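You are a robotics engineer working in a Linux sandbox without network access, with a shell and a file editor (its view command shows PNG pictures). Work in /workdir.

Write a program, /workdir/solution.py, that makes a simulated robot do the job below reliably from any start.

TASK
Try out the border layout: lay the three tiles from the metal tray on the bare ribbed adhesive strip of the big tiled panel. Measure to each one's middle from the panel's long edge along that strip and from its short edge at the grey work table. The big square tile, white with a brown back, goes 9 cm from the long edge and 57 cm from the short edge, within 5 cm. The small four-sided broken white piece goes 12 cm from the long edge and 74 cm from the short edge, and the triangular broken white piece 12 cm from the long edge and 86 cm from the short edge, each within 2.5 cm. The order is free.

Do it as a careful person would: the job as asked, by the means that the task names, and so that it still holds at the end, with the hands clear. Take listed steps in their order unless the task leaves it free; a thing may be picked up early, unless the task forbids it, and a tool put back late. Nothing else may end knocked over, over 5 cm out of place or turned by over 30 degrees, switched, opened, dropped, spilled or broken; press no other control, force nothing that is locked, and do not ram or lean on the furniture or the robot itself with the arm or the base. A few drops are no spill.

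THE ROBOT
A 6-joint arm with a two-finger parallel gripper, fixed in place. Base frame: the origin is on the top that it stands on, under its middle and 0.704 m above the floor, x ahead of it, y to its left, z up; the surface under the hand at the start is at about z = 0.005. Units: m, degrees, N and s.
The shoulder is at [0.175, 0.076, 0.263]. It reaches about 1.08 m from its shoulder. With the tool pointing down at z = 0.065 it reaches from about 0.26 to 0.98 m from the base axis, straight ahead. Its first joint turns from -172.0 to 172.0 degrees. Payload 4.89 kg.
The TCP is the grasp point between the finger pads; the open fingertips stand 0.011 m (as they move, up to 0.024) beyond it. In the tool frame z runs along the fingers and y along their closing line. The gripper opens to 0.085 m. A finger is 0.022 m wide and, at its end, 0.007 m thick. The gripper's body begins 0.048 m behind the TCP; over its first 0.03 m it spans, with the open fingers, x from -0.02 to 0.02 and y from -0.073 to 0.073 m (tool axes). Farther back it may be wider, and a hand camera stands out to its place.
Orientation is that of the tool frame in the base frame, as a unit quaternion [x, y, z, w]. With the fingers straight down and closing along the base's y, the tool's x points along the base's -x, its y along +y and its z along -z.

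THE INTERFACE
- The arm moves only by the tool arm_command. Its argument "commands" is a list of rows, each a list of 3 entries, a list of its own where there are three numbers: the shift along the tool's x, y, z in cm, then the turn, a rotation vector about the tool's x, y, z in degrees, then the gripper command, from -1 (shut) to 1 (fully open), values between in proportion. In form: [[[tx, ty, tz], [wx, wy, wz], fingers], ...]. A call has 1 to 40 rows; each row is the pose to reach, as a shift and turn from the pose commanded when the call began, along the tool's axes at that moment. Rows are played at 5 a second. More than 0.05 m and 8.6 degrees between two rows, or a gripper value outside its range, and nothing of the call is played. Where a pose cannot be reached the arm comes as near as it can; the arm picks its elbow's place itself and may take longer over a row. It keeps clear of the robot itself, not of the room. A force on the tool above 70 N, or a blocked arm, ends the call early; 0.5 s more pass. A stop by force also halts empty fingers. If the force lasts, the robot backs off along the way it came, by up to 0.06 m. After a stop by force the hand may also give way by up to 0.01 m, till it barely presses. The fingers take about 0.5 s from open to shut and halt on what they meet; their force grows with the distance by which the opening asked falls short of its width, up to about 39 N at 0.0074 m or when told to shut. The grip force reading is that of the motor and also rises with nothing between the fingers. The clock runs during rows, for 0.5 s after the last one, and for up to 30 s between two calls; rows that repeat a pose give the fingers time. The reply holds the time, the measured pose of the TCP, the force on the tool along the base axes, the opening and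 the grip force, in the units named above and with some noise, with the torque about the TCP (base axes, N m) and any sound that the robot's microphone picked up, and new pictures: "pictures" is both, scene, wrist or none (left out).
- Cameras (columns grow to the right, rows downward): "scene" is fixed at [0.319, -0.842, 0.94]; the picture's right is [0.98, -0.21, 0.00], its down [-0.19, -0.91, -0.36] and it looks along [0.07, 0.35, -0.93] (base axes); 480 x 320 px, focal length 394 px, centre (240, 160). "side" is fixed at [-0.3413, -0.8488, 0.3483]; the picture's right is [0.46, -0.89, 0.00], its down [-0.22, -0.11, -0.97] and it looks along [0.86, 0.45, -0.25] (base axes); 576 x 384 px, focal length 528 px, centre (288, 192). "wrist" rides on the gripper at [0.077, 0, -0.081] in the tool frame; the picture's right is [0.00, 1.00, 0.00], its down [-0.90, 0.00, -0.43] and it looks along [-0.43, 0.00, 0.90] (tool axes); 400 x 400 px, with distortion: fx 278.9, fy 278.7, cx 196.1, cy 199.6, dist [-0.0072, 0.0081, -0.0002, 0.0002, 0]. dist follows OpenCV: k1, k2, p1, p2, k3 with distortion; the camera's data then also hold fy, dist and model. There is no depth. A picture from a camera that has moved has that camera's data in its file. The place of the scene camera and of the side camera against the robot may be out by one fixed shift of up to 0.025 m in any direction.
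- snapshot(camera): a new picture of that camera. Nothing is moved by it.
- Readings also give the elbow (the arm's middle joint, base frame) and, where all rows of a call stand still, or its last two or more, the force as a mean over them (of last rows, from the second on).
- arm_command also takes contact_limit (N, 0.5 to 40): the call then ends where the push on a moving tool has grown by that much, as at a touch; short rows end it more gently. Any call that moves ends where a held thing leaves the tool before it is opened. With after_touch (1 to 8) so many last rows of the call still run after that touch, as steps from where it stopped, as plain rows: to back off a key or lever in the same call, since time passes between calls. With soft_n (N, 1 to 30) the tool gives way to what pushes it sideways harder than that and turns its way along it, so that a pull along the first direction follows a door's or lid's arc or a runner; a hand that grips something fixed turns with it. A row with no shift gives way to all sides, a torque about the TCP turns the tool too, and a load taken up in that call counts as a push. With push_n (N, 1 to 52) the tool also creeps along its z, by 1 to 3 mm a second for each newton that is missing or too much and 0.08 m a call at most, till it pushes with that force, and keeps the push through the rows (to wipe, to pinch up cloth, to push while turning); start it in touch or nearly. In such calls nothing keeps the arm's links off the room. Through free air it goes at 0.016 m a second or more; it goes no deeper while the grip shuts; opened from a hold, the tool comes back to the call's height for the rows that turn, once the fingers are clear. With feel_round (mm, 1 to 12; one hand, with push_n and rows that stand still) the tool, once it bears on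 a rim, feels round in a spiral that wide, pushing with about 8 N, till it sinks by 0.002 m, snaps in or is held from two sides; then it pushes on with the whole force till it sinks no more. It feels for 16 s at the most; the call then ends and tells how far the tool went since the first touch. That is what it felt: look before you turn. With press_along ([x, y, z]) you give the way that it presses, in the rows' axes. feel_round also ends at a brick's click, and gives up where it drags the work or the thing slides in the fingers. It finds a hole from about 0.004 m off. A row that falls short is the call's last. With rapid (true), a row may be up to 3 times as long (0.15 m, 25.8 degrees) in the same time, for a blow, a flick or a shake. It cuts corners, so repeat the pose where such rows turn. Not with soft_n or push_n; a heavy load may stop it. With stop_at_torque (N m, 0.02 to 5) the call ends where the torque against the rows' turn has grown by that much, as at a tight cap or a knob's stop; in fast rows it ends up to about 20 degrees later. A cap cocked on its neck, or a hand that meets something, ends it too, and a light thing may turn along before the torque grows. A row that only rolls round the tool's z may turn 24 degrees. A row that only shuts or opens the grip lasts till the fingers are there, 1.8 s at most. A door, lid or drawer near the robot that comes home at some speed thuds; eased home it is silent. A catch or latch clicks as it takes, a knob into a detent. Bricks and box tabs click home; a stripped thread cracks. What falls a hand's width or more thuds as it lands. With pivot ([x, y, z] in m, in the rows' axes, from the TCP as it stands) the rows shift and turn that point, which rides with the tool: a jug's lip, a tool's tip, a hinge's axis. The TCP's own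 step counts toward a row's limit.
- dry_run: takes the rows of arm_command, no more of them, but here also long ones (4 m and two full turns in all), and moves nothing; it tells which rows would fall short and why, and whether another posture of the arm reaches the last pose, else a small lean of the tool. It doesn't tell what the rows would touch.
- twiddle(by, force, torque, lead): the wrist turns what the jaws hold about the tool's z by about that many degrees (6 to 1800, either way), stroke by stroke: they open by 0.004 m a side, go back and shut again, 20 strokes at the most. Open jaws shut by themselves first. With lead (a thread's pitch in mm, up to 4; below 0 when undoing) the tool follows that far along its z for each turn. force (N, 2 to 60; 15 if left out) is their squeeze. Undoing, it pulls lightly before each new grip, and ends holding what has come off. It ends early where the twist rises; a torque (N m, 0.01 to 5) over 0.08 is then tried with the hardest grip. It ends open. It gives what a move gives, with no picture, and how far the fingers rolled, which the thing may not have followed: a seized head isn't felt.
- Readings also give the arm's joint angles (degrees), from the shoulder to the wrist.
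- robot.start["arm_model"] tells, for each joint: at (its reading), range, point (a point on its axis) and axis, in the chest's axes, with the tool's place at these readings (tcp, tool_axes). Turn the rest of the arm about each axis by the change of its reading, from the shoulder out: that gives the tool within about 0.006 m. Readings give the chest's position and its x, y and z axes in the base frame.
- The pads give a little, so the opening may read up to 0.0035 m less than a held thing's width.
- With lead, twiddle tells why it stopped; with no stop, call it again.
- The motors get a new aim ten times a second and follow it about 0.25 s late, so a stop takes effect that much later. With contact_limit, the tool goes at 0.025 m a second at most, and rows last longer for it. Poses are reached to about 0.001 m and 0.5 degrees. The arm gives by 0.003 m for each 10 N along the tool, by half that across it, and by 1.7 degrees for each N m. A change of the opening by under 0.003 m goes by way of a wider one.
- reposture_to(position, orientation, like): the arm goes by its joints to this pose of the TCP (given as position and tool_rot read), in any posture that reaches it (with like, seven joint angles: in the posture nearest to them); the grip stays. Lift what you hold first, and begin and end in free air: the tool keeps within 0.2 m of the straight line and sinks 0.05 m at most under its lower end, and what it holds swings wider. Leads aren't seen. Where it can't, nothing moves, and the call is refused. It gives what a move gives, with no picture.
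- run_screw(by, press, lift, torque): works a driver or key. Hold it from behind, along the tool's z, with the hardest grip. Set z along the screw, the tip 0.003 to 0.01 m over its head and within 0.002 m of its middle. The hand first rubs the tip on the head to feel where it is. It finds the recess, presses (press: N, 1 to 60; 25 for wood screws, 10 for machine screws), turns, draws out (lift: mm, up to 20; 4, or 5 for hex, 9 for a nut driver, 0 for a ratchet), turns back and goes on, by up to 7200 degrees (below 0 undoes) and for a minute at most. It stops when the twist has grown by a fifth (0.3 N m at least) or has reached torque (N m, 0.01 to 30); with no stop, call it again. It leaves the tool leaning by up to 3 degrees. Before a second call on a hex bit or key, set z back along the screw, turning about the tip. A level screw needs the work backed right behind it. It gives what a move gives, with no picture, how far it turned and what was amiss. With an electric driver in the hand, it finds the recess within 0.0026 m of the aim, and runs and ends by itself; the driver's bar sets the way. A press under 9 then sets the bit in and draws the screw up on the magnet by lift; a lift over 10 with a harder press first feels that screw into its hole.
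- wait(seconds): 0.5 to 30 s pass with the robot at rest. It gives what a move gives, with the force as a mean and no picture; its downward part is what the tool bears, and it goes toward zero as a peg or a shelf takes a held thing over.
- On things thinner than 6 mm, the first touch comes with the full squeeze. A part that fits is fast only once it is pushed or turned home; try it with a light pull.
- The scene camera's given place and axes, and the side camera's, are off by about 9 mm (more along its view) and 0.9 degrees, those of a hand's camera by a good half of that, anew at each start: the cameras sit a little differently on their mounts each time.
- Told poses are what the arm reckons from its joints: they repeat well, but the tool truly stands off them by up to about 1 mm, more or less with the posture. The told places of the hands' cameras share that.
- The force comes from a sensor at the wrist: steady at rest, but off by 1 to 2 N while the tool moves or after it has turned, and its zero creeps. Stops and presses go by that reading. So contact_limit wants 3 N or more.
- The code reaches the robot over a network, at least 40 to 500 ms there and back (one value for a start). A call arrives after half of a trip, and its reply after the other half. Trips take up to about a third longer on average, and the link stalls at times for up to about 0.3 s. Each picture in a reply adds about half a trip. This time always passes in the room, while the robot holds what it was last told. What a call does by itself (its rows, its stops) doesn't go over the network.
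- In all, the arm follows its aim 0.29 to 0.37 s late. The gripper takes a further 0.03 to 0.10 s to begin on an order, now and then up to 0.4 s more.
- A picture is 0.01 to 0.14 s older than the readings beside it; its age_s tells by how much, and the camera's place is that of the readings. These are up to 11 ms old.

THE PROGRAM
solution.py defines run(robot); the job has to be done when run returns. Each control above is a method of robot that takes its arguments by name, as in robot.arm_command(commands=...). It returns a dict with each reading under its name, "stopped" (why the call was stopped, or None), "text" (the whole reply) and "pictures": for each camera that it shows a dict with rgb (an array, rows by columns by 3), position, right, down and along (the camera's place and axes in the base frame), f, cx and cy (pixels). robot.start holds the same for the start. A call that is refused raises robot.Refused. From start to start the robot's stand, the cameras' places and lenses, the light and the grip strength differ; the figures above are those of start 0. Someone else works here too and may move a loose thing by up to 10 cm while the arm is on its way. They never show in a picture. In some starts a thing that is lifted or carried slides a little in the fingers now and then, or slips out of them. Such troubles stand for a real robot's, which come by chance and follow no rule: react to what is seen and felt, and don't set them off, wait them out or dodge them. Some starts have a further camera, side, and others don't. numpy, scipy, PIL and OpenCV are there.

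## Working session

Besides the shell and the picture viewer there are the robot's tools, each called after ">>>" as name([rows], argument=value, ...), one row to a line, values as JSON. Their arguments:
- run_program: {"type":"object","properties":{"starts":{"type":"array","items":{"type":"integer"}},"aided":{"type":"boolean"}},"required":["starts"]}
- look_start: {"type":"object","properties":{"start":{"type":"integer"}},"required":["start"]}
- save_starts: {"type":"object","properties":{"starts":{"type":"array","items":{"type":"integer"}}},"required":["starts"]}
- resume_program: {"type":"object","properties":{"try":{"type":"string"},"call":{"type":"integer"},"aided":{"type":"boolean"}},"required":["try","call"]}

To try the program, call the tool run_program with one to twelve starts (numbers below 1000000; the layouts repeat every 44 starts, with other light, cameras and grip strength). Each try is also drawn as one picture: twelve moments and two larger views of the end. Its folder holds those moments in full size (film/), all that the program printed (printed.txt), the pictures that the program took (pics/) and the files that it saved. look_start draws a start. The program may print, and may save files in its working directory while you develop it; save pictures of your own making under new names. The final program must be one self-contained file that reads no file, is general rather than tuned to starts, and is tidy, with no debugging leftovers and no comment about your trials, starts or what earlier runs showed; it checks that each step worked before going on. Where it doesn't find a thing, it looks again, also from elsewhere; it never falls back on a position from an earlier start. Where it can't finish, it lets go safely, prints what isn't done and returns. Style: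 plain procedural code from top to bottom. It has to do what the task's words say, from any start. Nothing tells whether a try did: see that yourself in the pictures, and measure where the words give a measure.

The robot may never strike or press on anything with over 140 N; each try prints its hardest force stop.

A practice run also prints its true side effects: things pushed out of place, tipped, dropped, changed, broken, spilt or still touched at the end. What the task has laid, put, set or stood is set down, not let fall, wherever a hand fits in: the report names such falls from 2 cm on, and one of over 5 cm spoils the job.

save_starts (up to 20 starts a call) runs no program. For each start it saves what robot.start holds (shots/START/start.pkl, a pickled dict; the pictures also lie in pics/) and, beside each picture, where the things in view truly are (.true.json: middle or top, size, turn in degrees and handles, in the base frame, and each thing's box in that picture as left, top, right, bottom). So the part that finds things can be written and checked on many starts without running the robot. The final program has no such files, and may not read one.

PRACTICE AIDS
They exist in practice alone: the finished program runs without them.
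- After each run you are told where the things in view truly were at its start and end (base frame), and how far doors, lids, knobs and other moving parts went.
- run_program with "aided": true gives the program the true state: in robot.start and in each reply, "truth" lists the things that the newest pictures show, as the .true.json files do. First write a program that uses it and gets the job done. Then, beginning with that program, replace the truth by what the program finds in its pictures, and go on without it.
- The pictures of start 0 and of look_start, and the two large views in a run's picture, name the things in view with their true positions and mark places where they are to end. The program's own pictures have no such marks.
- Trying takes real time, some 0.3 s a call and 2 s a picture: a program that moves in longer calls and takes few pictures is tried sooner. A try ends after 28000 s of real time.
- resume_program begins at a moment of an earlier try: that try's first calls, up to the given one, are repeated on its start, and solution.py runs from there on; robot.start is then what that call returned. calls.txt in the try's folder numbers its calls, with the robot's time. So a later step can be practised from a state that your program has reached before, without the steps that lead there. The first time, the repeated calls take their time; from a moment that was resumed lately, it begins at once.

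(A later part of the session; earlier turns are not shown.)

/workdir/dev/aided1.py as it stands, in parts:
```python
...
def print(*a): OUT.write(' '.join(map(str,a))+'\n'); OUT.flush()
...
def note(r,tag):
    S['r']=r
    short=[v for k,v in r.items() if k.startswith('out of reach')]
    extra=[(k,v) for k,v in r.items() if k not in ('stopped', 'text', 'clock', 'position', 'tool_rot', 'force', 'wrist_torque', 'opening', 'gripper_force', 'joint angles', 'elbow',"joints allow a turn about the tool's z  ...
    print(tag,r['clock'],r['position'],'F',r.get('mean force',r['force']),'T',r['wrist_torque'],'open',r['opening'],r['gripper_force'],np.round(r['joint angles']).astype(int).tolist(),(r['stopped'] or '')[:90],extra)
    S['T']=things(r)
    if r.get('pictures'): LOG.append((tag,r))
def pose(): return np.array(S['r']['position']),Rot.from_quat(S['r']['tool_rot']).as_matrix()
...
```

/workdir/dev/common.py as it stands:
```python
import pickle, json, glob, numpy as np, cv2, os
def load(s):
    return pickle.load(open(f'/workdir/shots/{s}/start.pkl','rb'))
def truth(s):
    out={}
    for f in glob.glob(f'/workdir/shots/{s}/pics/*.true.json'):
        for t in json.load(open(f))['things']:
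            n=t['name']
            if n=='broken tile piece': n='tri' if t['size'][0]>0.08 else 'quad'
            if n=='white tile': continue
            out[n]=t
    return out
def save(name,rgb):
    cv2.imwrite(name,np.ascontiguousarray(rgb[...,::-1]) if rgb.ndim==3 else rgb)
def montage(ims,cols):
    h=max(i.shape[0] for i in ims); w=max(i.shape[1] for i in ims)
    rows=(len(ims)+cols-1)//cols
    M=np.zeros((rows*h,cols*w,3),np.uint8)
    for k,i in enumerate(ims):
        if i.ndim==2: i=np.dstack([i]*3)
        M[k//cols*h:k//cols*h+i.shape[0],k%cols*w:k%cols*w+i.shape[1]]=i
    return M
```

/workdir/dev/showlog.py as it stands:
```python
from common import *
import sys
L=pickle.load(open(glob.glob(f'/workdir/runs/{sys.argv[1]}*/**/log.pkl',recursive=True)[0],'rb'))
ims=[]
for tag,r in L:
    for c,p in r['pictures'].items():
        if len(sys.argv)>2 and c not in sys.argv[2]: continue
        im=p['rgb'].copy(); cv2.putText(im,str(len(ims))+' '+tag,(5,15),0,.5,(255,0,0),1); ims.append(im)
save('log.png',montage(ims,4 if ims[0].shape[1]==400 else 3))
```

```bash
cd /workdir/runs; tail -22 007_start7/dbg.txt | head -12 | cut -c1-330; echo; grep -H "reach\|sound\|left\|heard" 007_*/dbg.txt | sed 's/ F \[.*open / /' | cut -c1-260; echo; grep -h -A1 "^push" 007_start[2-5]/dbg.txt | cut -c1-120; for s in 2 3 4 5 6 7 8 9 10 11 12 13; do grep -A1 "^over" 007_start$s/dbg.txt | cut -c1-100 | tr '\n' ' ' | sed 's/F.*open//'; echo; done
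```

```text
hover 110.1 [0.5623, -0.6453, 0.06] F [-0.2, 0.0, -0.2] T [0.01, -0.03, 0.0] open 0.0749 0.0 [-62, 58, 0, 60, 118, 90, -61]  []
   TRUTH [('squa', [0.211, -0.608, 0.008], -180.0, 0), ('quad', [0.243, -0.782, 0.008], -168.0, 0), ('tri', [0.537, -0.645, 0.02], -180.0, 0)]
down 112.4 [0.5622, -0.6454, 0.0384] F [0.0, 0.3, 0.7] T [-0.04, -0.01, -0.01] open 0.0749 0.0 [-62, 60, 0, 60, 120, 90, -62]  []
   TRUTH [('squa', [0.211, -0.608, 0.008], -180.0, 0), ('quad', [0.243, -0.782, 0.008], -168.0, 0), ('tri', [0.537, -0.645, 0.02], -180.0, 0)]
close 114.3 [0.5617, -0.6448, 0.0384] F [0.16, 0.18, 2.83] T [-0.08, 0.02, -0.03] open 0.0601 20.9 [-62, 60, 0, 60, 120, 90, -62]  []
   TRUTH [('squa', [0.211, -0.608, 0.008], -180.0, 0), ('quad', [0.243, -0.782, 0.008], -168.0, 0), ('tri', [0.537, -0.644, 0.02], 180.0, 0)]
lift 116.0 [0.5618, -0.645, 0.067] F [0.22, 0.11, -0.16] T [-0.02, 0.0, -0.01] open 0.0601 20.8 [-62, 58, 0, 60, 118, 90, -62]  []
   TRUTH [('squa', [0.211, -0.608, 0.008], -180.0, 0), ('quad', [0.243, -0.782, 0.008], -168.0, 0), ('tri', [0.537, -0.645, 0.049], 180.0, 0)]
carry 118.4 [0.3526, -0.6449, 0.0682] F [0.5, 0.3, 0.3] T [-0.06, 0.05, -0.01] open 0.0 15.8 [-76, 44, 0, 86, 131, 90, -76] stopped in row 9: the held thing left the tool; the commanded pose is now the measured one [('stopped in row 9', 'the held thing left the tool; the commanded pose is now the measured one')]
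   TRUTH [('squa', [0.211, -0.608, 0.008], -180.0, 0), ('quad', [0.243, -0.782, 0.008], -168.0, 0), ('tri', [0.451, -0.648, 0.02], 176.0, 0)]
carry 120.9 [0.2687, -0.8934, 0.0483] F [-0.5, 0.3, 0.1] T [-0.07, -0.07, -0.03] open 0.0 15.9 [-85, 80, 0, 17, 97, 90, -85]  []
   TRUTH [('squa', [0.211, -0.608, 0.008], -180.0, 0), ('quad', [0.243, -0.782, 0.008], -168.0, 0), ('tri', [0.451, -0.648, 0.02], 176.0, 0)]

007_start12/dbg.txt:over 48.1 [0.1539, -0.5317, 0.0744] 0.0077 25.5 [-120, 43, 0, 112, 96, 28, -63]  [('out of reach, approached as far as the arm can', "row 8 (row 8: the arm would meet the robot's body; short by 0.023 m and 0.0 degrees)")]
007_start3/dbg.txt:over 49.0 [0.1537, -0.5316, 0.074] 0.0075 36.8 [-120, 43, 0, 112, 96, 28, -63]  [('out of reach, approached as far as the arm can', "row 8 (row 8: the arm would meet the robot's body; short by 0.021 m and 0.0 degrees)")]
007_start3/dbg.txt:lay 54.8 [0.1526, -0.5147, 0.0599] 0.0075 36.9 [-121, 44, 0, 114, 98, 29, -64]  [('out of reach, approached as far as the arm can', "row 1 (row 1: the arm would meet the robot's body; short by 0.004 m and 1.0 degrees)")]
007_start6/dbg.txt:over 42.5 [0.1504, -0.5313, 0.0725] 0.0077 23.9 [-120, 43, 0, 111, 95, 29, -64]  [('out of reach, approached as far as the arm can', "row 8 (row 8: the arm would meet the robot's body; short by 0.022 m and 0.0 degrees)")]
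007_start7/dbg.txt:carry 118.4 [0.3526, -0.6449, 0.0682] 0.0 15.8 [-76, 44, 0, 86, 131, 90, -76] stopped in row 9: the held thing left the tool; the commanded pose is now the measured one [('stopped in row 9', 'the held thing left the tool; the commanded pose 
007_start9/dbg.txt:over 41.6 [0.1527, -0.5307, 0.0734] 0.0075 35.9 [-120, 43, 0, 111, 96, 29, -63]  [('out of reach, approached as far as the arm can', "row 8 (row 8: the arm would meet the robot's body; short by 0.021 m and 0.0 degrees)")]

push 73.7 [0.0995, -0.5601, 0.0099] F [-9.0, 0.1, -0.4] T [-0.02, -0.06, 0.15] open 0.0851 0.1 [-100, 38, 0, 114, 152, 9
   TRUTH [('squa', [0.21, -0.559, 0.008], -180.0, 0), ('quad', [0.445, -0.583, 0.02], 180.0, 0), ('tri', [0.537, -0.595,
--
push 80.4 [0.1504, -0.5101, 0.0101] F [-8.7, -0.2, 0.1] T [0.07, 0.05, 0.13] open 0.0847 0.2 [-95, 35, 0, 122, 157, 90, 
   TRUTH [('squa', [0.26, -0.509, 0.008], 180.0, 0), ('quad', [0.495, -0.533, 0.02], 180.0, 0), ('tri', [0.587, -0.545, 
--
push 73.8 [0.0992, -0.6103, 0.0102] F [-10.1, 1.1, -0.3] T [0.0, -0.02, -0.03] open 0.0848 0.1 [-99, 42, 0, 105, 147, 90
   TRUTH [('squa', [0.21, -0.61, 0.008], -180.0, 0), ('quad', [0.445, -0.633, 0.02], 180.0, 0), ('tri', [0.537, -0.645, 
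--
push 68.5 [0.1006, -0.5594, 0.0102] F [-9.1, -0.1, -0.9] T [0.07, -0.05, 0.04] open 0.0853 0.1 [-100, 38, 0, 114, 152, 9
   TRUTH [('squa', [0.211, -0.56, 0.008], 180.0, 0), ('quad', [0.445, -0.583, 0.02], 180.0, 0), ('tri', [0.537, -0.595, 
over 44.8 [0.1019, -0.5599, 0.0732]  0.0077 37.7     TRUTH [('squa', [0.189, -0.559, 0.05], 180.0, 15), ('quad', [0.445, -0.583, 0.02], 180.0, 0), ('t 
over 49.0 [0.1537, -0.5316, 0.074]  0.0075 36.8 [-120, 4    TRUTH [('squa', [0.254, -0.531, 0.046], -180.0, 16), ('quad', [0.495, -0.533, 0.02], 180.0, 0), ( 
over 43.9 [0.102, -0.6098, 0.0733]  0.0076 24.8 [-122,     TRUTH [('squa', [0.191, -0.609, 0.049], -180.0, 15), ('quad', [0.445, -0.633, 0.02], 180.0, 0), ( 
over 41.5 [0.1032, -0.5594, 0.0735]  0.0076 32.1 [    TRUTH [('squa', [0.197, -0.558, 0.049], -180.0, 15), ('quad', [0.445, -0.583, 0.02], 180.0, 0), ( 
over 42.5 [0.1504, -0.5313, 0.0725]  0.0077 23.9 [-12    TRUTH [('squa', [0.238, -0.53, 0.049], -179.0, 15), ('quad', [0.495, -0.533, 0.02], 180.0, 0), (' 
over 44.1 [0.1021, -0.6101, 0.074]  0.0076 20.3 [-    TRUTH [('squa', [0.201, -0.607, 0.046], -179.0, 16), ('quad', [0.445, -0.633, 0.02], 180.0, 0), ( 
over 46.3 [0.1032, -0.5598, 0.0734]  0.0075 30.9 [-1    TRUTH [('squa', [0.204, -0.558, 0.045], -179.0, 16), ('quad', [0.445, -0.583, 0.02], -180.0, 0),  
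over 41.6 [0.1527, -0.5307, 0.0734]  0.0075 35.9 [-120    TRUTH [('squa', [0.239, -0.53, 0.05], -180.0, 15), ('quad', [0.495, -0.533, 0.02], -180.0, 0), (' 
over 40.7 [0.1029, -0.6098, 0.0736]  0.0075 21.2 [-12    TRUTH [('squa', [0.19, -0.61, 0.05], 180.0, 15), ('quad', [0.445, -0.633, 0.02], 180.0, 0), ('tri 
over 47.5 [0.1017, -0.5589, 0.0722]  0.0077 42.0 [-1    TRUTH [('squa', [0.189, -0.558, 0.049], -179.0, 15), ('quad', [0.445, -0.583, 0.02], -180.0, 0),  
over 48.1 [0.1539, -0.5317, 0.0744]  0.0077 25.5 [-1    TRUTH [('squa', [0.242, -0.531, 0.051], 180.0, 15), ('quad', [0.495, -0.533, 0.02], -180.0, 0), ( 
over 44.0 [0.1035, -0.6099, 0.0729]  0.0075 28.0 [-1    TRUTH [('squa', [0.19, -0.611, 0.049], 180.0, 15), ('quad', [0.445, -0.632, 0.02], 180.0, 0), ('t 
```

```bash
cd /workdir/dev; python3 showlog.py 007_start7 wrist
```

```text
(no output)
```

View /workdir/dev/log.png

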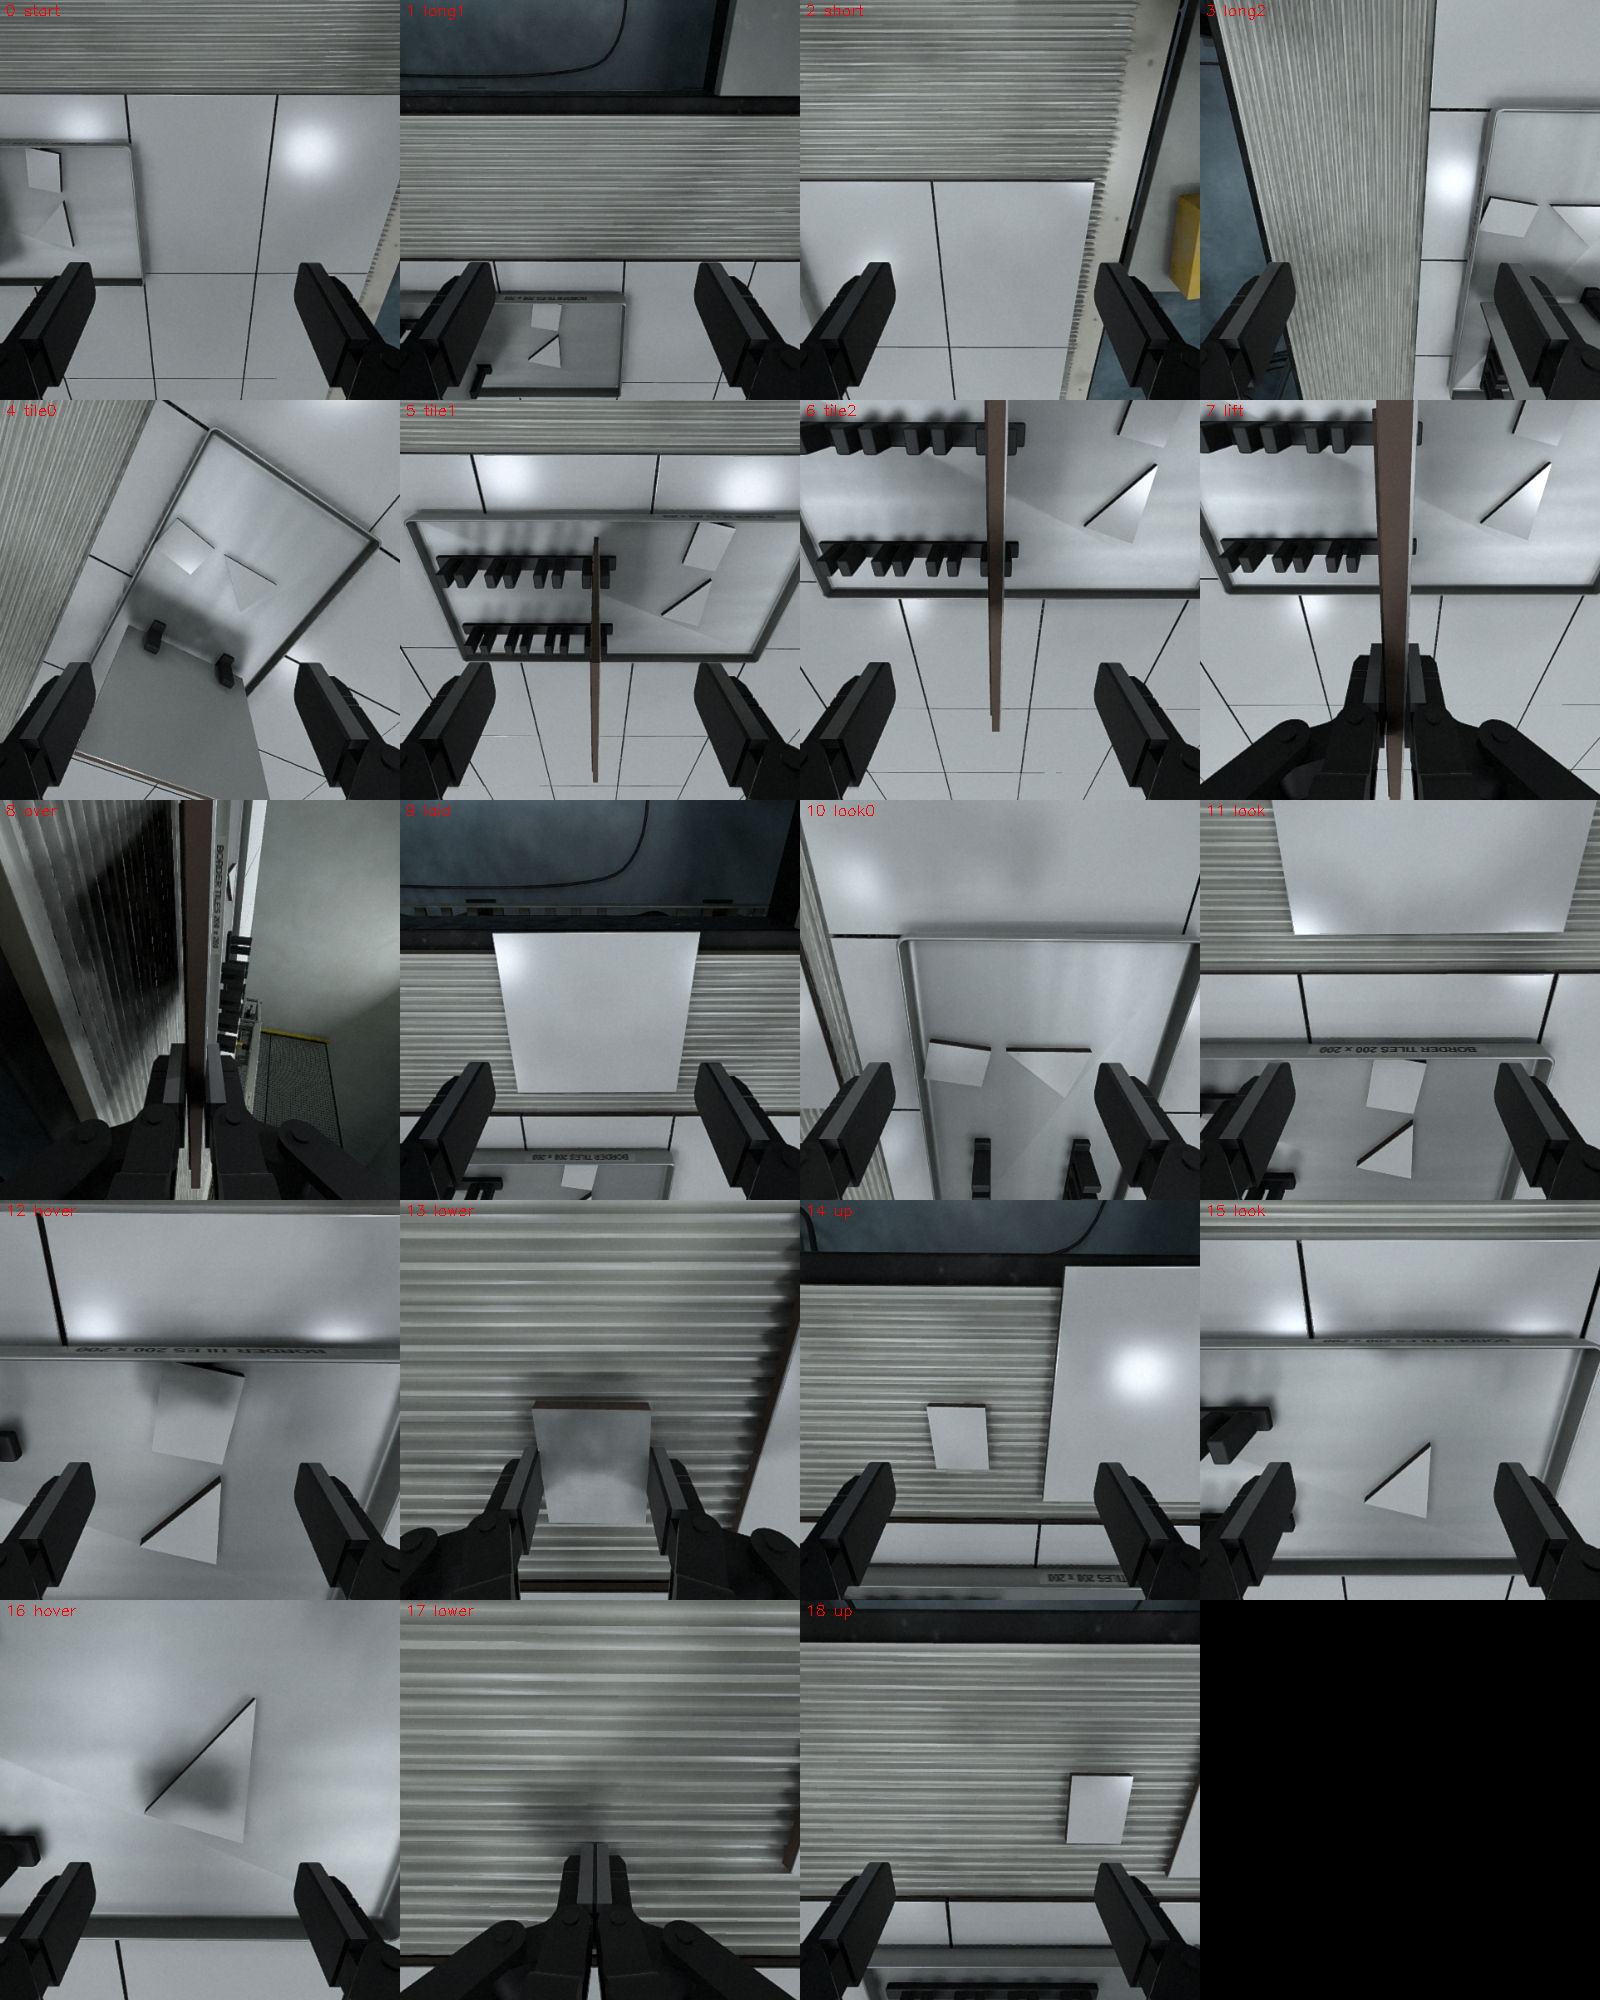

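```bash
cd /workdir/dev; cat > t4.py <<'E'
import re,glob,numpy as np,sys
for f in sorted(glob.glob(f'/workdir/runs/{sys.argv[1]}_*/dbg.txt')):
    L=open(f).read().split('\n'); out=[]
    for a,b in zip(L[::2],L[1::2]):
        m=re.match(r'(\w+) ([\d.]+) (\[.*?\]) F (\[.*?\]).*open ([\d.]+) ([\d.]+)',a)
        if not m: continue
        T={t[0]:t for t in eval(b.split('TRUTH')[1])}
        p=np.array(eval(m[3])); o=float(m[5])
        if float(m[6])>10 and o>0.002:
            n='squa' if o<.02 else 'quad' if o<.055 else 'tri'
            if n not in T: continue
            d=(np.array(T[n][1])-p)*1000
            if m[1]=='close': out.append('|')
            out.append(f'{m[1][:2]}{np.linalg.norm(d):.0f}' + (f'({d[0]:.0f})' if m[1] in('lift','out') else '') if n=='squa' else f'{d[0]:.0f},{d[2]:.0f}'+(f't{T[n][3]}' if T[n][3] else ''))
    print(f.split('/')[-2][9:],' '.join(out))
E
python3 t4.py 007
```

```text
10 | cl90 li90(1) ou90(0) ya90 pi90 ov90 to90 la90 fl90 | 0,-18 1,-19 -0,-19t1 0,-19 -0,-18 -0,-19 | -26,-18 -26,-19 -26,-20t3 -26,-20t3 -26,-20t3 -26,-20t3
11 | cl90 li90(-0) ou91(0) ya90 pi91 ov90 to91 la90 fl91 | -1,-18 -1,-18 -0,-18 -0,-18 -0,-18 -1,-18 | -25,-18 -25,-18 -25,-17 -25,-18 -25,-18 -25,-18
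12 | cl90 li89(0) ou90(0) ya90 pi91 ov91 to90 la91 fl91 | 2,-18 2,-18 2,-18 2,-18 2,-18 2,-19 | -26,-19 -26,-19 -25,-19 -26,-18 -26,-19 -25,-19
13 | cl90 li90(1) ou90(0) ya90 pi90 ov90 to90 la90 fl90 | -2,-18 -3,-18 -2,-18 -3,-18 -2,-18 -2,-19 | -25,-18 -25,-19 -25,-18 -25,-18 -25,-19 -25,-19
2 | cl89 li90(0) ou90(-0) ya90 pi90 ov90 to90 la90 fl90 | 1,-18 1,-18t1 1,-18t1 1,-18 1,-18t1 1,-18 | -25,-18 -25,-18 -26,-18 -25,-18 -25,-19 -26,-19
3 | cl90 li90(0) ou99(-1) ya104 pi104 ov104 to104 la104 fl104 | -0,-18 -0,-19t1 -0,-18 -1,-19 -1,-19 0,-19 | -25,-18 -25,-19 -25,-19 -26,-21t5 -26,-21t7 -25,-22t7
4 | cl90 li90(0) ou90(1) ya90 pi90 ov92 to93 la93 fl93 | -0,-18 -0,-18 0,-18 -1,-18 -0,-19t1 -0,-19 | -25,-18 -25,-18t1 -25,-18 -25,-21t7 -24,-21t7 -25,-21t6
5 | cl90 li90(0) ou90(-1) ya90 pi97 ov97 to103 la103 fl104 | -0,-18 0,-18t1 1,-18 0,-18 0,-18 1,-18 | -25,-18 -25,-20t3 -25,-22t11 -24,-23t11 -24,-22t9 -24,-18t1
6 | cl90 li90(-1) ou90(-1) ya90 pi90 ov91 to91 la91 fl91 | -0,-18 -1,-18 -0,-18 -1,-18 -1,-18 -0,-18 | -26,-19 -25,-19 -25,-19 -26,-19 -25,-20 -26,-20
7 | cl89 li90(-0) ou89(-0) ya94 pi98 ov103 to103 la103 fl103 | -0,-19 0,-19t1 0,-20 0,-20t1 0,-20 0,-20 | -25,-18 -25,-18
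8 | cl90 li91(0) ou91(0) ya91 pi101 ov105 to105 la105 fl105 | 0,-19 0,-19t1 1,-20t1 0,-20 0,-19 -0,-20 | -25,-19 -25,-19t1 -25,-20t3 -26,-21t3 -25,-21t3 -25,-20t3
9 | cl89 li90(-0) ou90(-0) ya91 pi90 ov89 to90 la90 fl90 | 0,-18 0,-19t1 0,-19 0,-18 0,-18 0,-18 | -26,-19 -26,-19 -27,-19t1 -26,-19 -27,-19 -27,-19
```

```bash
cd /workdir/dev; mkdir -p parts; cat > parts/10_pictures.py <<'E'
# ---------------------------------------------------------------- geometry

def turn(axis, degrees):
    return Rotation.from_euler(axis, degrees, degrees=True).as_matrix()


def unit(v):
    return v / np.maximum(np.linalg.norm(v, axis=-1, keepdims=True), 1e-12)


def bearing(v):
    return float(np.degrees(np.arctan2(v[1], v[0])))


def wrap(angle, period=360.0):
    return (angle + period / 2) % period - period / 2


def at_height(point, z):
    return np.array([point[0], point[1], z])


# ---------------------------------------------------------------- pictures

def project(view, points):
    """Pixels (column, row) of points given in the base frame."""
    c = (points - view["eye"]) @ view["axes"].T
    depth = np.maximum(c[..., 2], 1e-3)
    x, y = np.clip(c[..., 0] / depth, -3, 3), np.clip(c[..., 1] / depth, -3, 3)
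    k1, k2, p1, p2, k3 = view["dist"]
    r2 = np.minimum(x * x + y * y, 1.5)
    gain = 1 + r2 * (k1 + r2 * (k2 + r2 * k3))
    u = x * gain + 2 * p1 * x * y + p2 * (r2 + 2 * x * x)
    v = y * gain + p1 * (r2 + 2 * y * y) + 2 * p2 * x * y
    lens = view["lens"]
    return np.stack([lens[0, 0] * u + lens[0, 2], lens[1, 1] * v + lens[1, 2]], -1)


def on_level(view, pixels, z):
    """Where the rays through the pixels meet the level plane at height z."""
    pixels = np.asarray(pixels, float)
    xy = cv2.undistortPoints(pixels.reshape(-1, 1, 2), view["lens"], view["dist"]).reshape(pixels.shape)
    rays = xy @ view["axes"][:2] + view["axes"][2]
    return view["eye"] + rays * ((z - view["eye"][2]) / np.minimum(rays[..., 2], -0.02))[..., None]


def sample(image, pixels):
    return ndimage.map_coordinates(image, [pixels[..., 1], pixels[..., 0]], order=1, mode="nearest")


def in_sight(view, pixels):
    return sample(view["free"], pixels) > 0.5


def make_view(picture, tool=None, shift=(0.0, 0.0, 0.0)):
    """A picture made ready for measuring. For the hand camera, tool is the hand's pose."""
    rgb = picture["rgb"].astype(np.float32)
    grey = cv2.GaussianBlur(rgb.mean(2), (0, 0), 0.6)
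    free = np.zeros(grey.shape, np.float32)
    free[3:-3, 3:-3] = 1
    view = {
        "eye": np.array(picture["position"], float),
        "axes": unit(np.array([picture["right"], picture["down"], picture["along"]], float)),
        "lens": np.array([[picture["f"], 0, picture["cx"]],
                          [0, picture.get("fy", picture["f"]), picture["cy"]], [0, 0, 1.0]]),
        "dist": np.array(picture.get("dist", np.zeros(5)), float),
        "rgb": rgb, "grey": grey / max(np.percentile(grey, 85), 1.0), "free": free, "tool": tool,
    }
    if tool is not None:
        position, rotation = tool
        view["eye"] += rotation @ shift
        for side in (-1, 1):
            for part in HAND_PARTS:
                points = np.array([[k * x, side * y, z] for x, y, z in part for k in (-1, 1)])
                pixels = project(view, points @ rotation.T + position).astype(np.int32)
                cv2.fillConvexPoly(free, cv2.convexHull(pixels), 0.0)
    return view


def along_edges(view, edges, shares):
    """Pixels along edges [..., 2, 3], and the picture's direction to each edge's left."""
    points = edges[..., :1, :] + (edges[..., 1:, :] - edges[..., :1, :]) * shares[:, None]
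    pixels = project(view, points)
    way = unit(pixels[..., -1:, :] - pixels[..., :1, :])
    return pixels, np.stack([way[..., 1], -way[..., 0]], -1)


def straight_edges(view, shortest):
    """Straight edges in a picture as pairs of pixels, with the brighter side on the left."""
    image = np.clip(view["grey"] * 170, 0, 255).astype(np.uint8)
    lines = cv2.createLineSegmentDetector(cv2.LSD_REFINE_STD, 1.0).detect(image)[0]
    lines = np.zeros((0, 2, 2)) if lines is None else lines.reshape(-1, 2, 2).astype(float)
    way = lines[:, 1] - lines[:, 0]
    left = unit(np.stack([way[:, 1], -way[:, 0]], -1))[:, None]
    pixels = lines[:, :1] + way[:, None] * np.linspace(0.1, 0.9, 7)[:, None]
    step = (sample(view["grey"], pixels + 1.5 * left) - sample(view["grey"], pixels - 1.5 * left)).mean(1)
    lines[step < 0] = lines[step < 0, ::-1]
    keep = (np.linalg.norm(way, axis=1) > shortest) & (in_sight(view, pixels).mean(1) > 0.6)
    return lines[keep], np.abs(step[keep])


def fit_edges(views, model, guess, spread):
    """Adjust parameters till the model's edges lie on the brightness steps in the views.

    model(parameters, view) gives edges [n, 2, 3] and, for each, whether it is known to be
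    brighter on its left. spread tells how far each parameter may be off the guess.
    """
    guess = np.array(guess, float)
    params, shares = guess, np.linspace(0.12, 0.88, 14)
    for reach in (5.0, 3.0, 2.0):
        offsets = np.arange(-reach, reach + 0.01, 0.25)
        targets = []
        for view in views:
            edges, signed = model(params, view)
            pixels, left = along_edges(view, edges, shares)
            probes, across = pixels[:, :, None] + left[:, :, None] * offsets[:, None], left[:, :, None]
            step = sample(view["grey"], probes + across) - sample(view["grey"], probes - across)
            step = np.where(signed[:, None, None], step, np.abs(step))
            found = pixels + left * offsets[step.argmax(-1)][..., None]
            weight = np.sqrt(np.clip((step.max(-1) - 0.025) / 0.2, 0, 1)) * in_sight(view, found)
            targets.append((found, left, weight * np.where(signed, 1.0, 0.6)[:, None]))

        def misses(x):
            out = [(x - guess) / spread]
            for view, (found, left, weight) in zip(views, targets):
                pixels = along_edges(view, model(x, view)[0], shares)[0]
                out.append((((pixels - found) * left).sum(-1) * weight).ravel())
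            return np.concatenate(out)

        params = least_squares(misses, params, x_scale=spread, loss="soft_l1", f_scale=0.4, max_nfev=12).x
    return params


def edge_steps(view, edges, gap=1.5, count=10):
    """By how much the picture is brighter left of the edges than right, and where that is seen."""
    pixels, left = along_edges(view, edges, np.linspace(0.1, 0.9, count))
    step = sample(view["grey"], pixels + gap * left) - sample(view["grey"], pixels - gap * left)
    return step, in_sight(view, pixels)


def camera_shift(view, opening):
    """How far the hand camera sits off its told place (tool axes), from the open fingertips."""
    position, rotation = view["tool"]
    view = dict(view, free=np.ones_like(view["free"]))
    x, inner, z = FINGER_WIDTH / 2, opening / 2, TIP_OPEN
    outer = inner + 0.006
    tips = np.array([[[x, -outer, z], [x, -inner, z]], [[x, -inner, z], [-x, -inner, z]],
                     [[x, inner, z], [x, outer, z]], [[-x, inner, z], [x, inner, z]]])
    grid = np.arange(-0.018, 0.0181, 0.0015)
    shifts = np.stack(np.meshgrid(grid, grid, grid), -1).reshape(-1, 3)
    steps = edge_steps(view, (tips - shifts[:, None, None]) @ rotation.T + position, gap=3.0, count=4)[0]
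    guess = shifts[np.sqrt(np.clip(steps, 0, 1)).mean((1, 2)).argmax()]

    def model(shift, _):
        return (tips - shift) @ rotation.T + position, np.ones(4, bool)

    shift = fit_edges([view], model, guess, np.full(3, 0.01))
    return shift if edge_steps(view, model(shift, view)[0], gap=2.5)[0].mean(1).min() > 0.15 else None


E
cat > parts/00_head.py <<'E'
"""Lays the square tile and the two broken pieces from the tray on the panel's ribbed strip."""
import cv2
import numpy as np
from scipy import ndimage
from scipy.optimize import least_squares, minimize
from scipy.spatial.transform import Rotation

UP = np.array([0.0, 0.0, 1.0])
DOWN = np.diag([-1.0, 1.0, -1.0])  # fingers straight down, closing along y

FULL_OPENING = 0.085
FINGER_WIDTH = 0.022
TIP_OPEN, TIP_SHUT = 0.011, 0.024  # how far the fingertips stand beyond the TCP
HAND_PARTS = (  # hulls of the open hand that hide a part of its camera's picture (tool frame)
    ((0.012, 0.041, 0.012), (0.012, 0.052, 0.012), (0.015, 0.041, -0.028), (0.015, 0.070, -0.028)),
    ((0.020, 0.040, -0.024), (0.020, 0.073, -0.024), (0.020, 0.030, -0.040), (0.020, 0.073, -0.040)),
    ((0.020, 0.000, -0.046), (0.020, 0.040, -0.046), (0.020, 0.000, -0.050)),
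)

THICKNESS = 0.0076
TILE_SIDE = 0.199


E
cat > devlib.py <<'E'
from common import *
from scipy.spatial.transform import Rotation
for f in sorted(glob.glob('/workdir/dev/parts/*.py')): exec(compile(open(f).read(),f,'exec'))
def getlog(run):
    return pickle.load(open(glob.glob(f'/workdir/runs/{run}/log.pkl')[0],'rb'))
def wview(r,shift=(0,0,0)):
    return make_view(r['pictures']['wrist'],(np.array(r['position']),Rotation.from_quat(r['tool_rot']).as_matrix()),np.array(shift,float))
def things(r):
    out={}
    for t in r.get('truth',[]):
        n=t['name']
        if n=='broken tile piece': n='tri' if max(t['size'])>0.08 else 'quad'
        out[n]=t
    return out
E
cat > t5.py <<'E'
from devlib import *
import time
ims=[]
V={'quad':[[-.035,-.02],[.031,-.0275],[.035,.02],[-.028,.0275]],'tri':[[-.0425,.03],[.025,-.03],[.0425,.03]]}
res={'quad':[],'tri':[]}
for s in range(2,14):
    L=getlog(f'007_start{s}')
    sh=[camera_shift(wview(L[i][1]),L[i][1]['opening']) for i in (1,2,5,6,10)]
    print(s,[None if x is None else (x*1000).round(1).tolist() for x in sh])
    for n,idx in (('quad',[10,11,12,4,5]),('tri',[10,11,12,15,16,4,5])):
        views=[wview(L[i][1],sh[3]) for i in idx]; c=np.array(things(L[0][1])[n]['centre'])
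        def model(p,view):
            P=np.c_[p[:-1].reshape(-1,2)+c[:2],np.full(len(p)//2,p[-1])]
            E=np.stack([P,np.roll(P,-1,0)],1); out=np.cross(unit(E[:,1]-E[:,0]),UP)
            return E,(unit(view['eye']-E.mean(1))*out).sum(1)>0.1
        p=np.r_[np.ravel(V[n]),.0238]
        for k in range(3): p=fit_edges(views,model,p,np.full(len(p),.01))
        res[n].append(p)
        if s==11:
          for v in views[:3]:
            im=(v['rgb']*(0.6+.4*v['free'][...,None])).astype(np.uint8); im[v['free']==0,2]=120
            cv2.polylines(im,[(project(v,model(p,v)[0][:,0])*16).astype(np.int32)],True,(255,0,0),1,cv2.LINE_AA,4); ims.append(im)
for n in res:
    print(n,(np.median(res[n],0)*1000).round(1),(np.std(res[n],0)*1000).round(1))
save('log.png',montage(ims[:3],3))
E
python3 t5.py
```

```text
2 [[6.2, 1.8, -8.9], [6.2, 2.1, -9.2], [4.7, 1.9, -9.4], [6.0, 1.8, -8.6], [5.6, 2.0, -8.7]]
3 [[-2.1, -0.7, 8.3], [-1.9, -0.8, 8.6], None, [-1.9, -0.7, 8.5], [-2.4, -1.0, 8.4]]
4 [[1.5, -1.7, -4.3], [1.5, -1.5, -4.5], None, [1.7, -1.8, -4.5], [1.6, -1.3, -3.7]]
5 [[-0.4, -1.7, 3.5], [-0.1, -1.7, 3.2], None, [-0.2, -1.6, 3.5], [-0.8, -1.5, 3.7]]
6 [[4.8, -1.9, -5.3], [4.9, -1.9, -5.3], None, [4.6, -2.2, -5.4], [4.8, -2.2, -5.2]]
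7 [[3.5, 0.9, 1.5], [5.3, 1.1, 1.2], [1.4, 1.0, 1.1], [6.0, 1.0, 1.3], [5.7, 0.5, 1.8]]
8 [[-3.8, -0.9, 7.3], [-4.0, -1.2, 7.5], None, [-3.9, -1.4, 7.2], [-3.7, -1.7, 7.2]]
9 [[1.3, 1.9, 4.8], [1.2, 2.0, 5.3], None, [1.2, 2.0, 4.6], [0.7, 1.1, 5.1]]
10 [[2.0, 4.4, 2.5], [1.8, 4.7, 2.6], [-1.3, 4.7, 2.1], [1.8, 4.5, 2.4], [1.3, 4.4, 3.0]]
11 [[6.8, -0.5, -14.0], [6.6, -0.4, -13.9], None, [7.0, -0.4, -13.9], [6.6, -1.2, -13.7]]
12 [[6.7, -1.0, -4.9], [6.7, -0.7, -4.6], None, [6.5, -0.9, -4.9], [5.8, -1.0, -4.9]]
13 [[1.6, -0.4, -3.4], [1.4, -0.8, -3.2], [1.6, -0.6, -3.6], [1.4, -0.8, -3.4], [1.2, -1.2, -3.7]]
quad [-36.6 -16.5  24.8 -27.1  35.3  18.6 -26.3  28.9  20.3] [0.6 1.  0.7 1.  0.7 0.7 0.8 0.8 1.1]
tri [-44.   30.6  23.1 -30.7  43.2  31.   21. ] [1.4 0.6 1.1 0.9 1.5 1.  1.9]
```

View /workdir/dev/log.png

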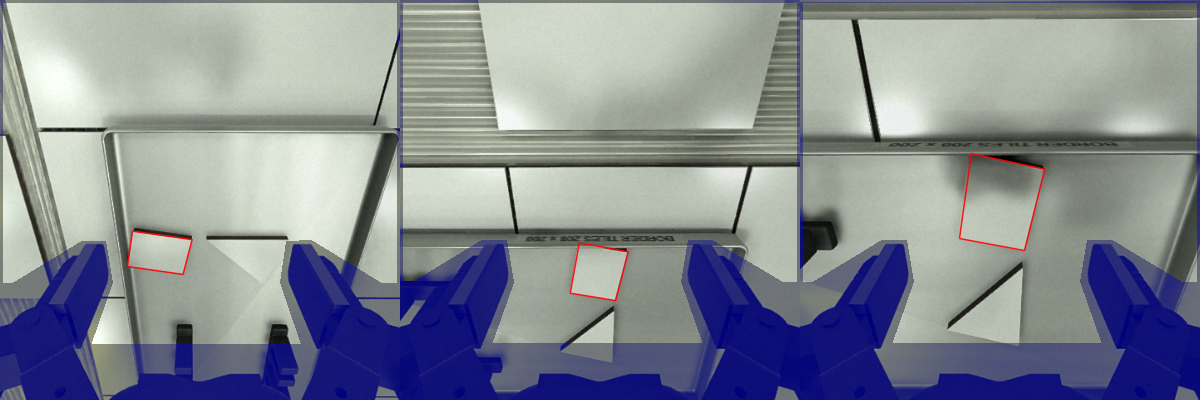

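```bash
cd /workdir/dev; python3 - <<'E'
s=open('parts/10_pictures.py').read()
s=s.replace('''def camera_shift(view, opening):
    """How far the hand camera sits off its told place (tool axes), from the open fingertips."""
    position, rotation = view["tool"]
    view = dict(view, free=np.ones_like(view["free"]))
''','''def camera_shift(views, opening):
    """How far the hand camera sits off its told place (tool axes), from the open fingertips."""
    position, rotation = views[0]["tool"]
    grey = np.minimum(np.max([view["grey"] for view in views], 0), 0.85)
    view = dict(views[0], grey=grey, free=np.ones_like(grey))
''')
open('parts/10_pictures.py','w').write(s)
E
cat > t6.py <<'E'
from devlib import *
V={'quad':[[-.035,-.017],[.025,-.0275],[.035,.018],[-.026,.0275]],'tri':[[-.0425,.03],[.023,-.03],[.0425,.03]]}
D=[];Q=[]
for s in range(2,14):
    L=getlog(f'007_start{s}'); T=things(L[0][1]); P=T['tiled panel']; c=np.array([P['centre'][0]-P['size'][0]/2,P['centre'][1]+P['size'][1]/2,.0046])
    c[0]=round(c[0]/.025)*.025
    sh=camera_shift([wview(L[i][1]) for i in (1,2,3)],L[1][1]['opening'])
    sh2=camera_shift([wview(L[i][1]) for i in (4,5,6)],L[1][1]['opening'])
    views=[dict(wview(L[i][1],sh),i=i) for i in [1,2,3,4,5,6,10,11,12,15,16]]
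    def model(p,view):
        Es=[]
        for n,pp in (('quad',p[6:14]),('tri',p[14:20])):
            if n=='quad' and view['i']>12: continue
            P=np.c_[pp.reshape(-1,2)+T[n]['centre'][:2],np.full(len(pp)//2,.0238)]
            Es.append(np.stack([P,np.roll(P,-1,0)],1))
        E=np.concatenate(Es); out=np.cross(unit(E[:,1]-E[:,0]),UP); sg=(unit(view['eye']-E.mean(1))*out).sum(1)>0.1
        cc=c+[p[20],p[21],0]
        if view['i'] in (1,3): E=np.r_[E,[[cc+[0,-.35,0],cc+[0,-.6,0]],[cc+[0,-.6,0],cc+[0,-.85,0]]]]; sg=np.r_[sg,True,True]
        if view['i']==2: E=np.array([[cc+[.3,0,0],cc+[.05,0,0]]]); sg=np.array([True])
        R=view['tool'][1]
        E=((E-view['eye'])@R-p[:3])@Rotation.from_rotvec(p[3:6]).as_matrix()@R.T+view['eye']
        return E,sg
    p=np.r_[0,0,-.003,0,0,0,np.ravel(V['quad']),np.ravel(V['tri']),0,0]
    for k in range(3): p=fit_edges(views,model,p,np.full(len(p),.01))
    print(s,(sh*1000).round(1),((sh2-sh)*1000).round(1),(p[:3]*1000).round(1),np.degrees(p[3:6]).round(2),(p[20:]*1000).round(1))
    cam=np.array([.077,0,-.081])+sh; tip=np.array([.011,0,.011])
    D.append(Rotation.from_rotvec(p[3:6]).as_matrix()@(tip-cam)+cam+p[:3]); Q.append(p[6:20])
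print((np.mean(D,0)*1000).round(1),(np.std(D,0)*1000).round(1)); print((np.mean(Q,0)*1000).round(1),(np.std(Q,0)*1000).round(1))
E
python3 t6.py
```

```text
2 [ 6.   1.8 -8.5] [ 0.3  0.6 -0.1] [-1.9  1.6 -0.6] [ 0.13 -0.17  0.44] [-0.7 -1.7]
3 [-2.3 -0.6  8.6] [ 0.3 -0.3 -0. ] [-2.8  0.5 -0.6] [-0.05 -0.03  0.21] [ 0.  -0.8]
4 [ 1.6 -1.7 -4.1] [0.3 0.  0.3] [-2.4  0.1 -0.9] [-0.36  0.07  0.62] [-1.1 -2. ]
5 [-0.4 -1.6  3.8] [-0.  -0.2 -0.1] [-2.7 -0.1 -2. ] [-0.47  0.18  0.59] [-1.1 -1.5]
6 [ 4.6 -1.9 -5. ] [-0.1 -0.4  0.2] [-2.6 -1.4 -2.1] [-0.08  0.06 -0.31] [-1.4 -1.8]
7 [5.3 0.9 1.7] [ 0.4 -0.3 -0.1] [-3.6 -0.3 -0. ] [ 0.03  0.22 -0.28] [ 0.6 -2.6]
8 [-4.  -0.9  7.6] [ 0.4 -0.3 -0.3] [-3.2 -2.3 -0.9] [-0.56  0.37 -0.12] [-0.6 -2.8]
9 [1.3 1.9 5.1] [-0.3 -0.5 -0. ] [-3.6  0.1 -0.6] [-0.07  0.22  0.18] [ 0.2 -1.9]
10 [1.9 4.4 2.8] [-0.2 -0.3 -0.3] [-2.7 -1.3 -1.2] [-0.46 -0.2  -0.09] [ 0.1 -1.6]
11 [  6.9  -0.5 -13.6] [ 0.1 -0.3 -0.4] [-1.3 -0.9  0.2] [-0.03 -0.75 -0.13] [-0.5 -2.1]
12 [ 6.7 -0.9 -4.6] [-0.6 -0.6 -0.1] [-2.6  2.1 -2. ] [ 0.38 -0.16  0.72] [-1.8 -1.5]
13 [ 1.6 -0.4 -3.1] [-0.2 -0.7  0.1] [-3.4 -1.1 -0.8] [ 0.25 -0.   -0.3 ] [ 1.8 -2.2]
[ 8.2 -0.2 10. ] [0.4 0.6 0.7]
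[-34.6 -17.2  25.4 -27.4  35.6  17.8 -24.9  27.8 -41.9  29.9  23.5 -30.6
  43.8  29.8] [0.7 0.4 0.6 0.4 0.6 0.4 0.7 0.4 0.7 0.4 0.6 0.5 0.7 0.4]
```

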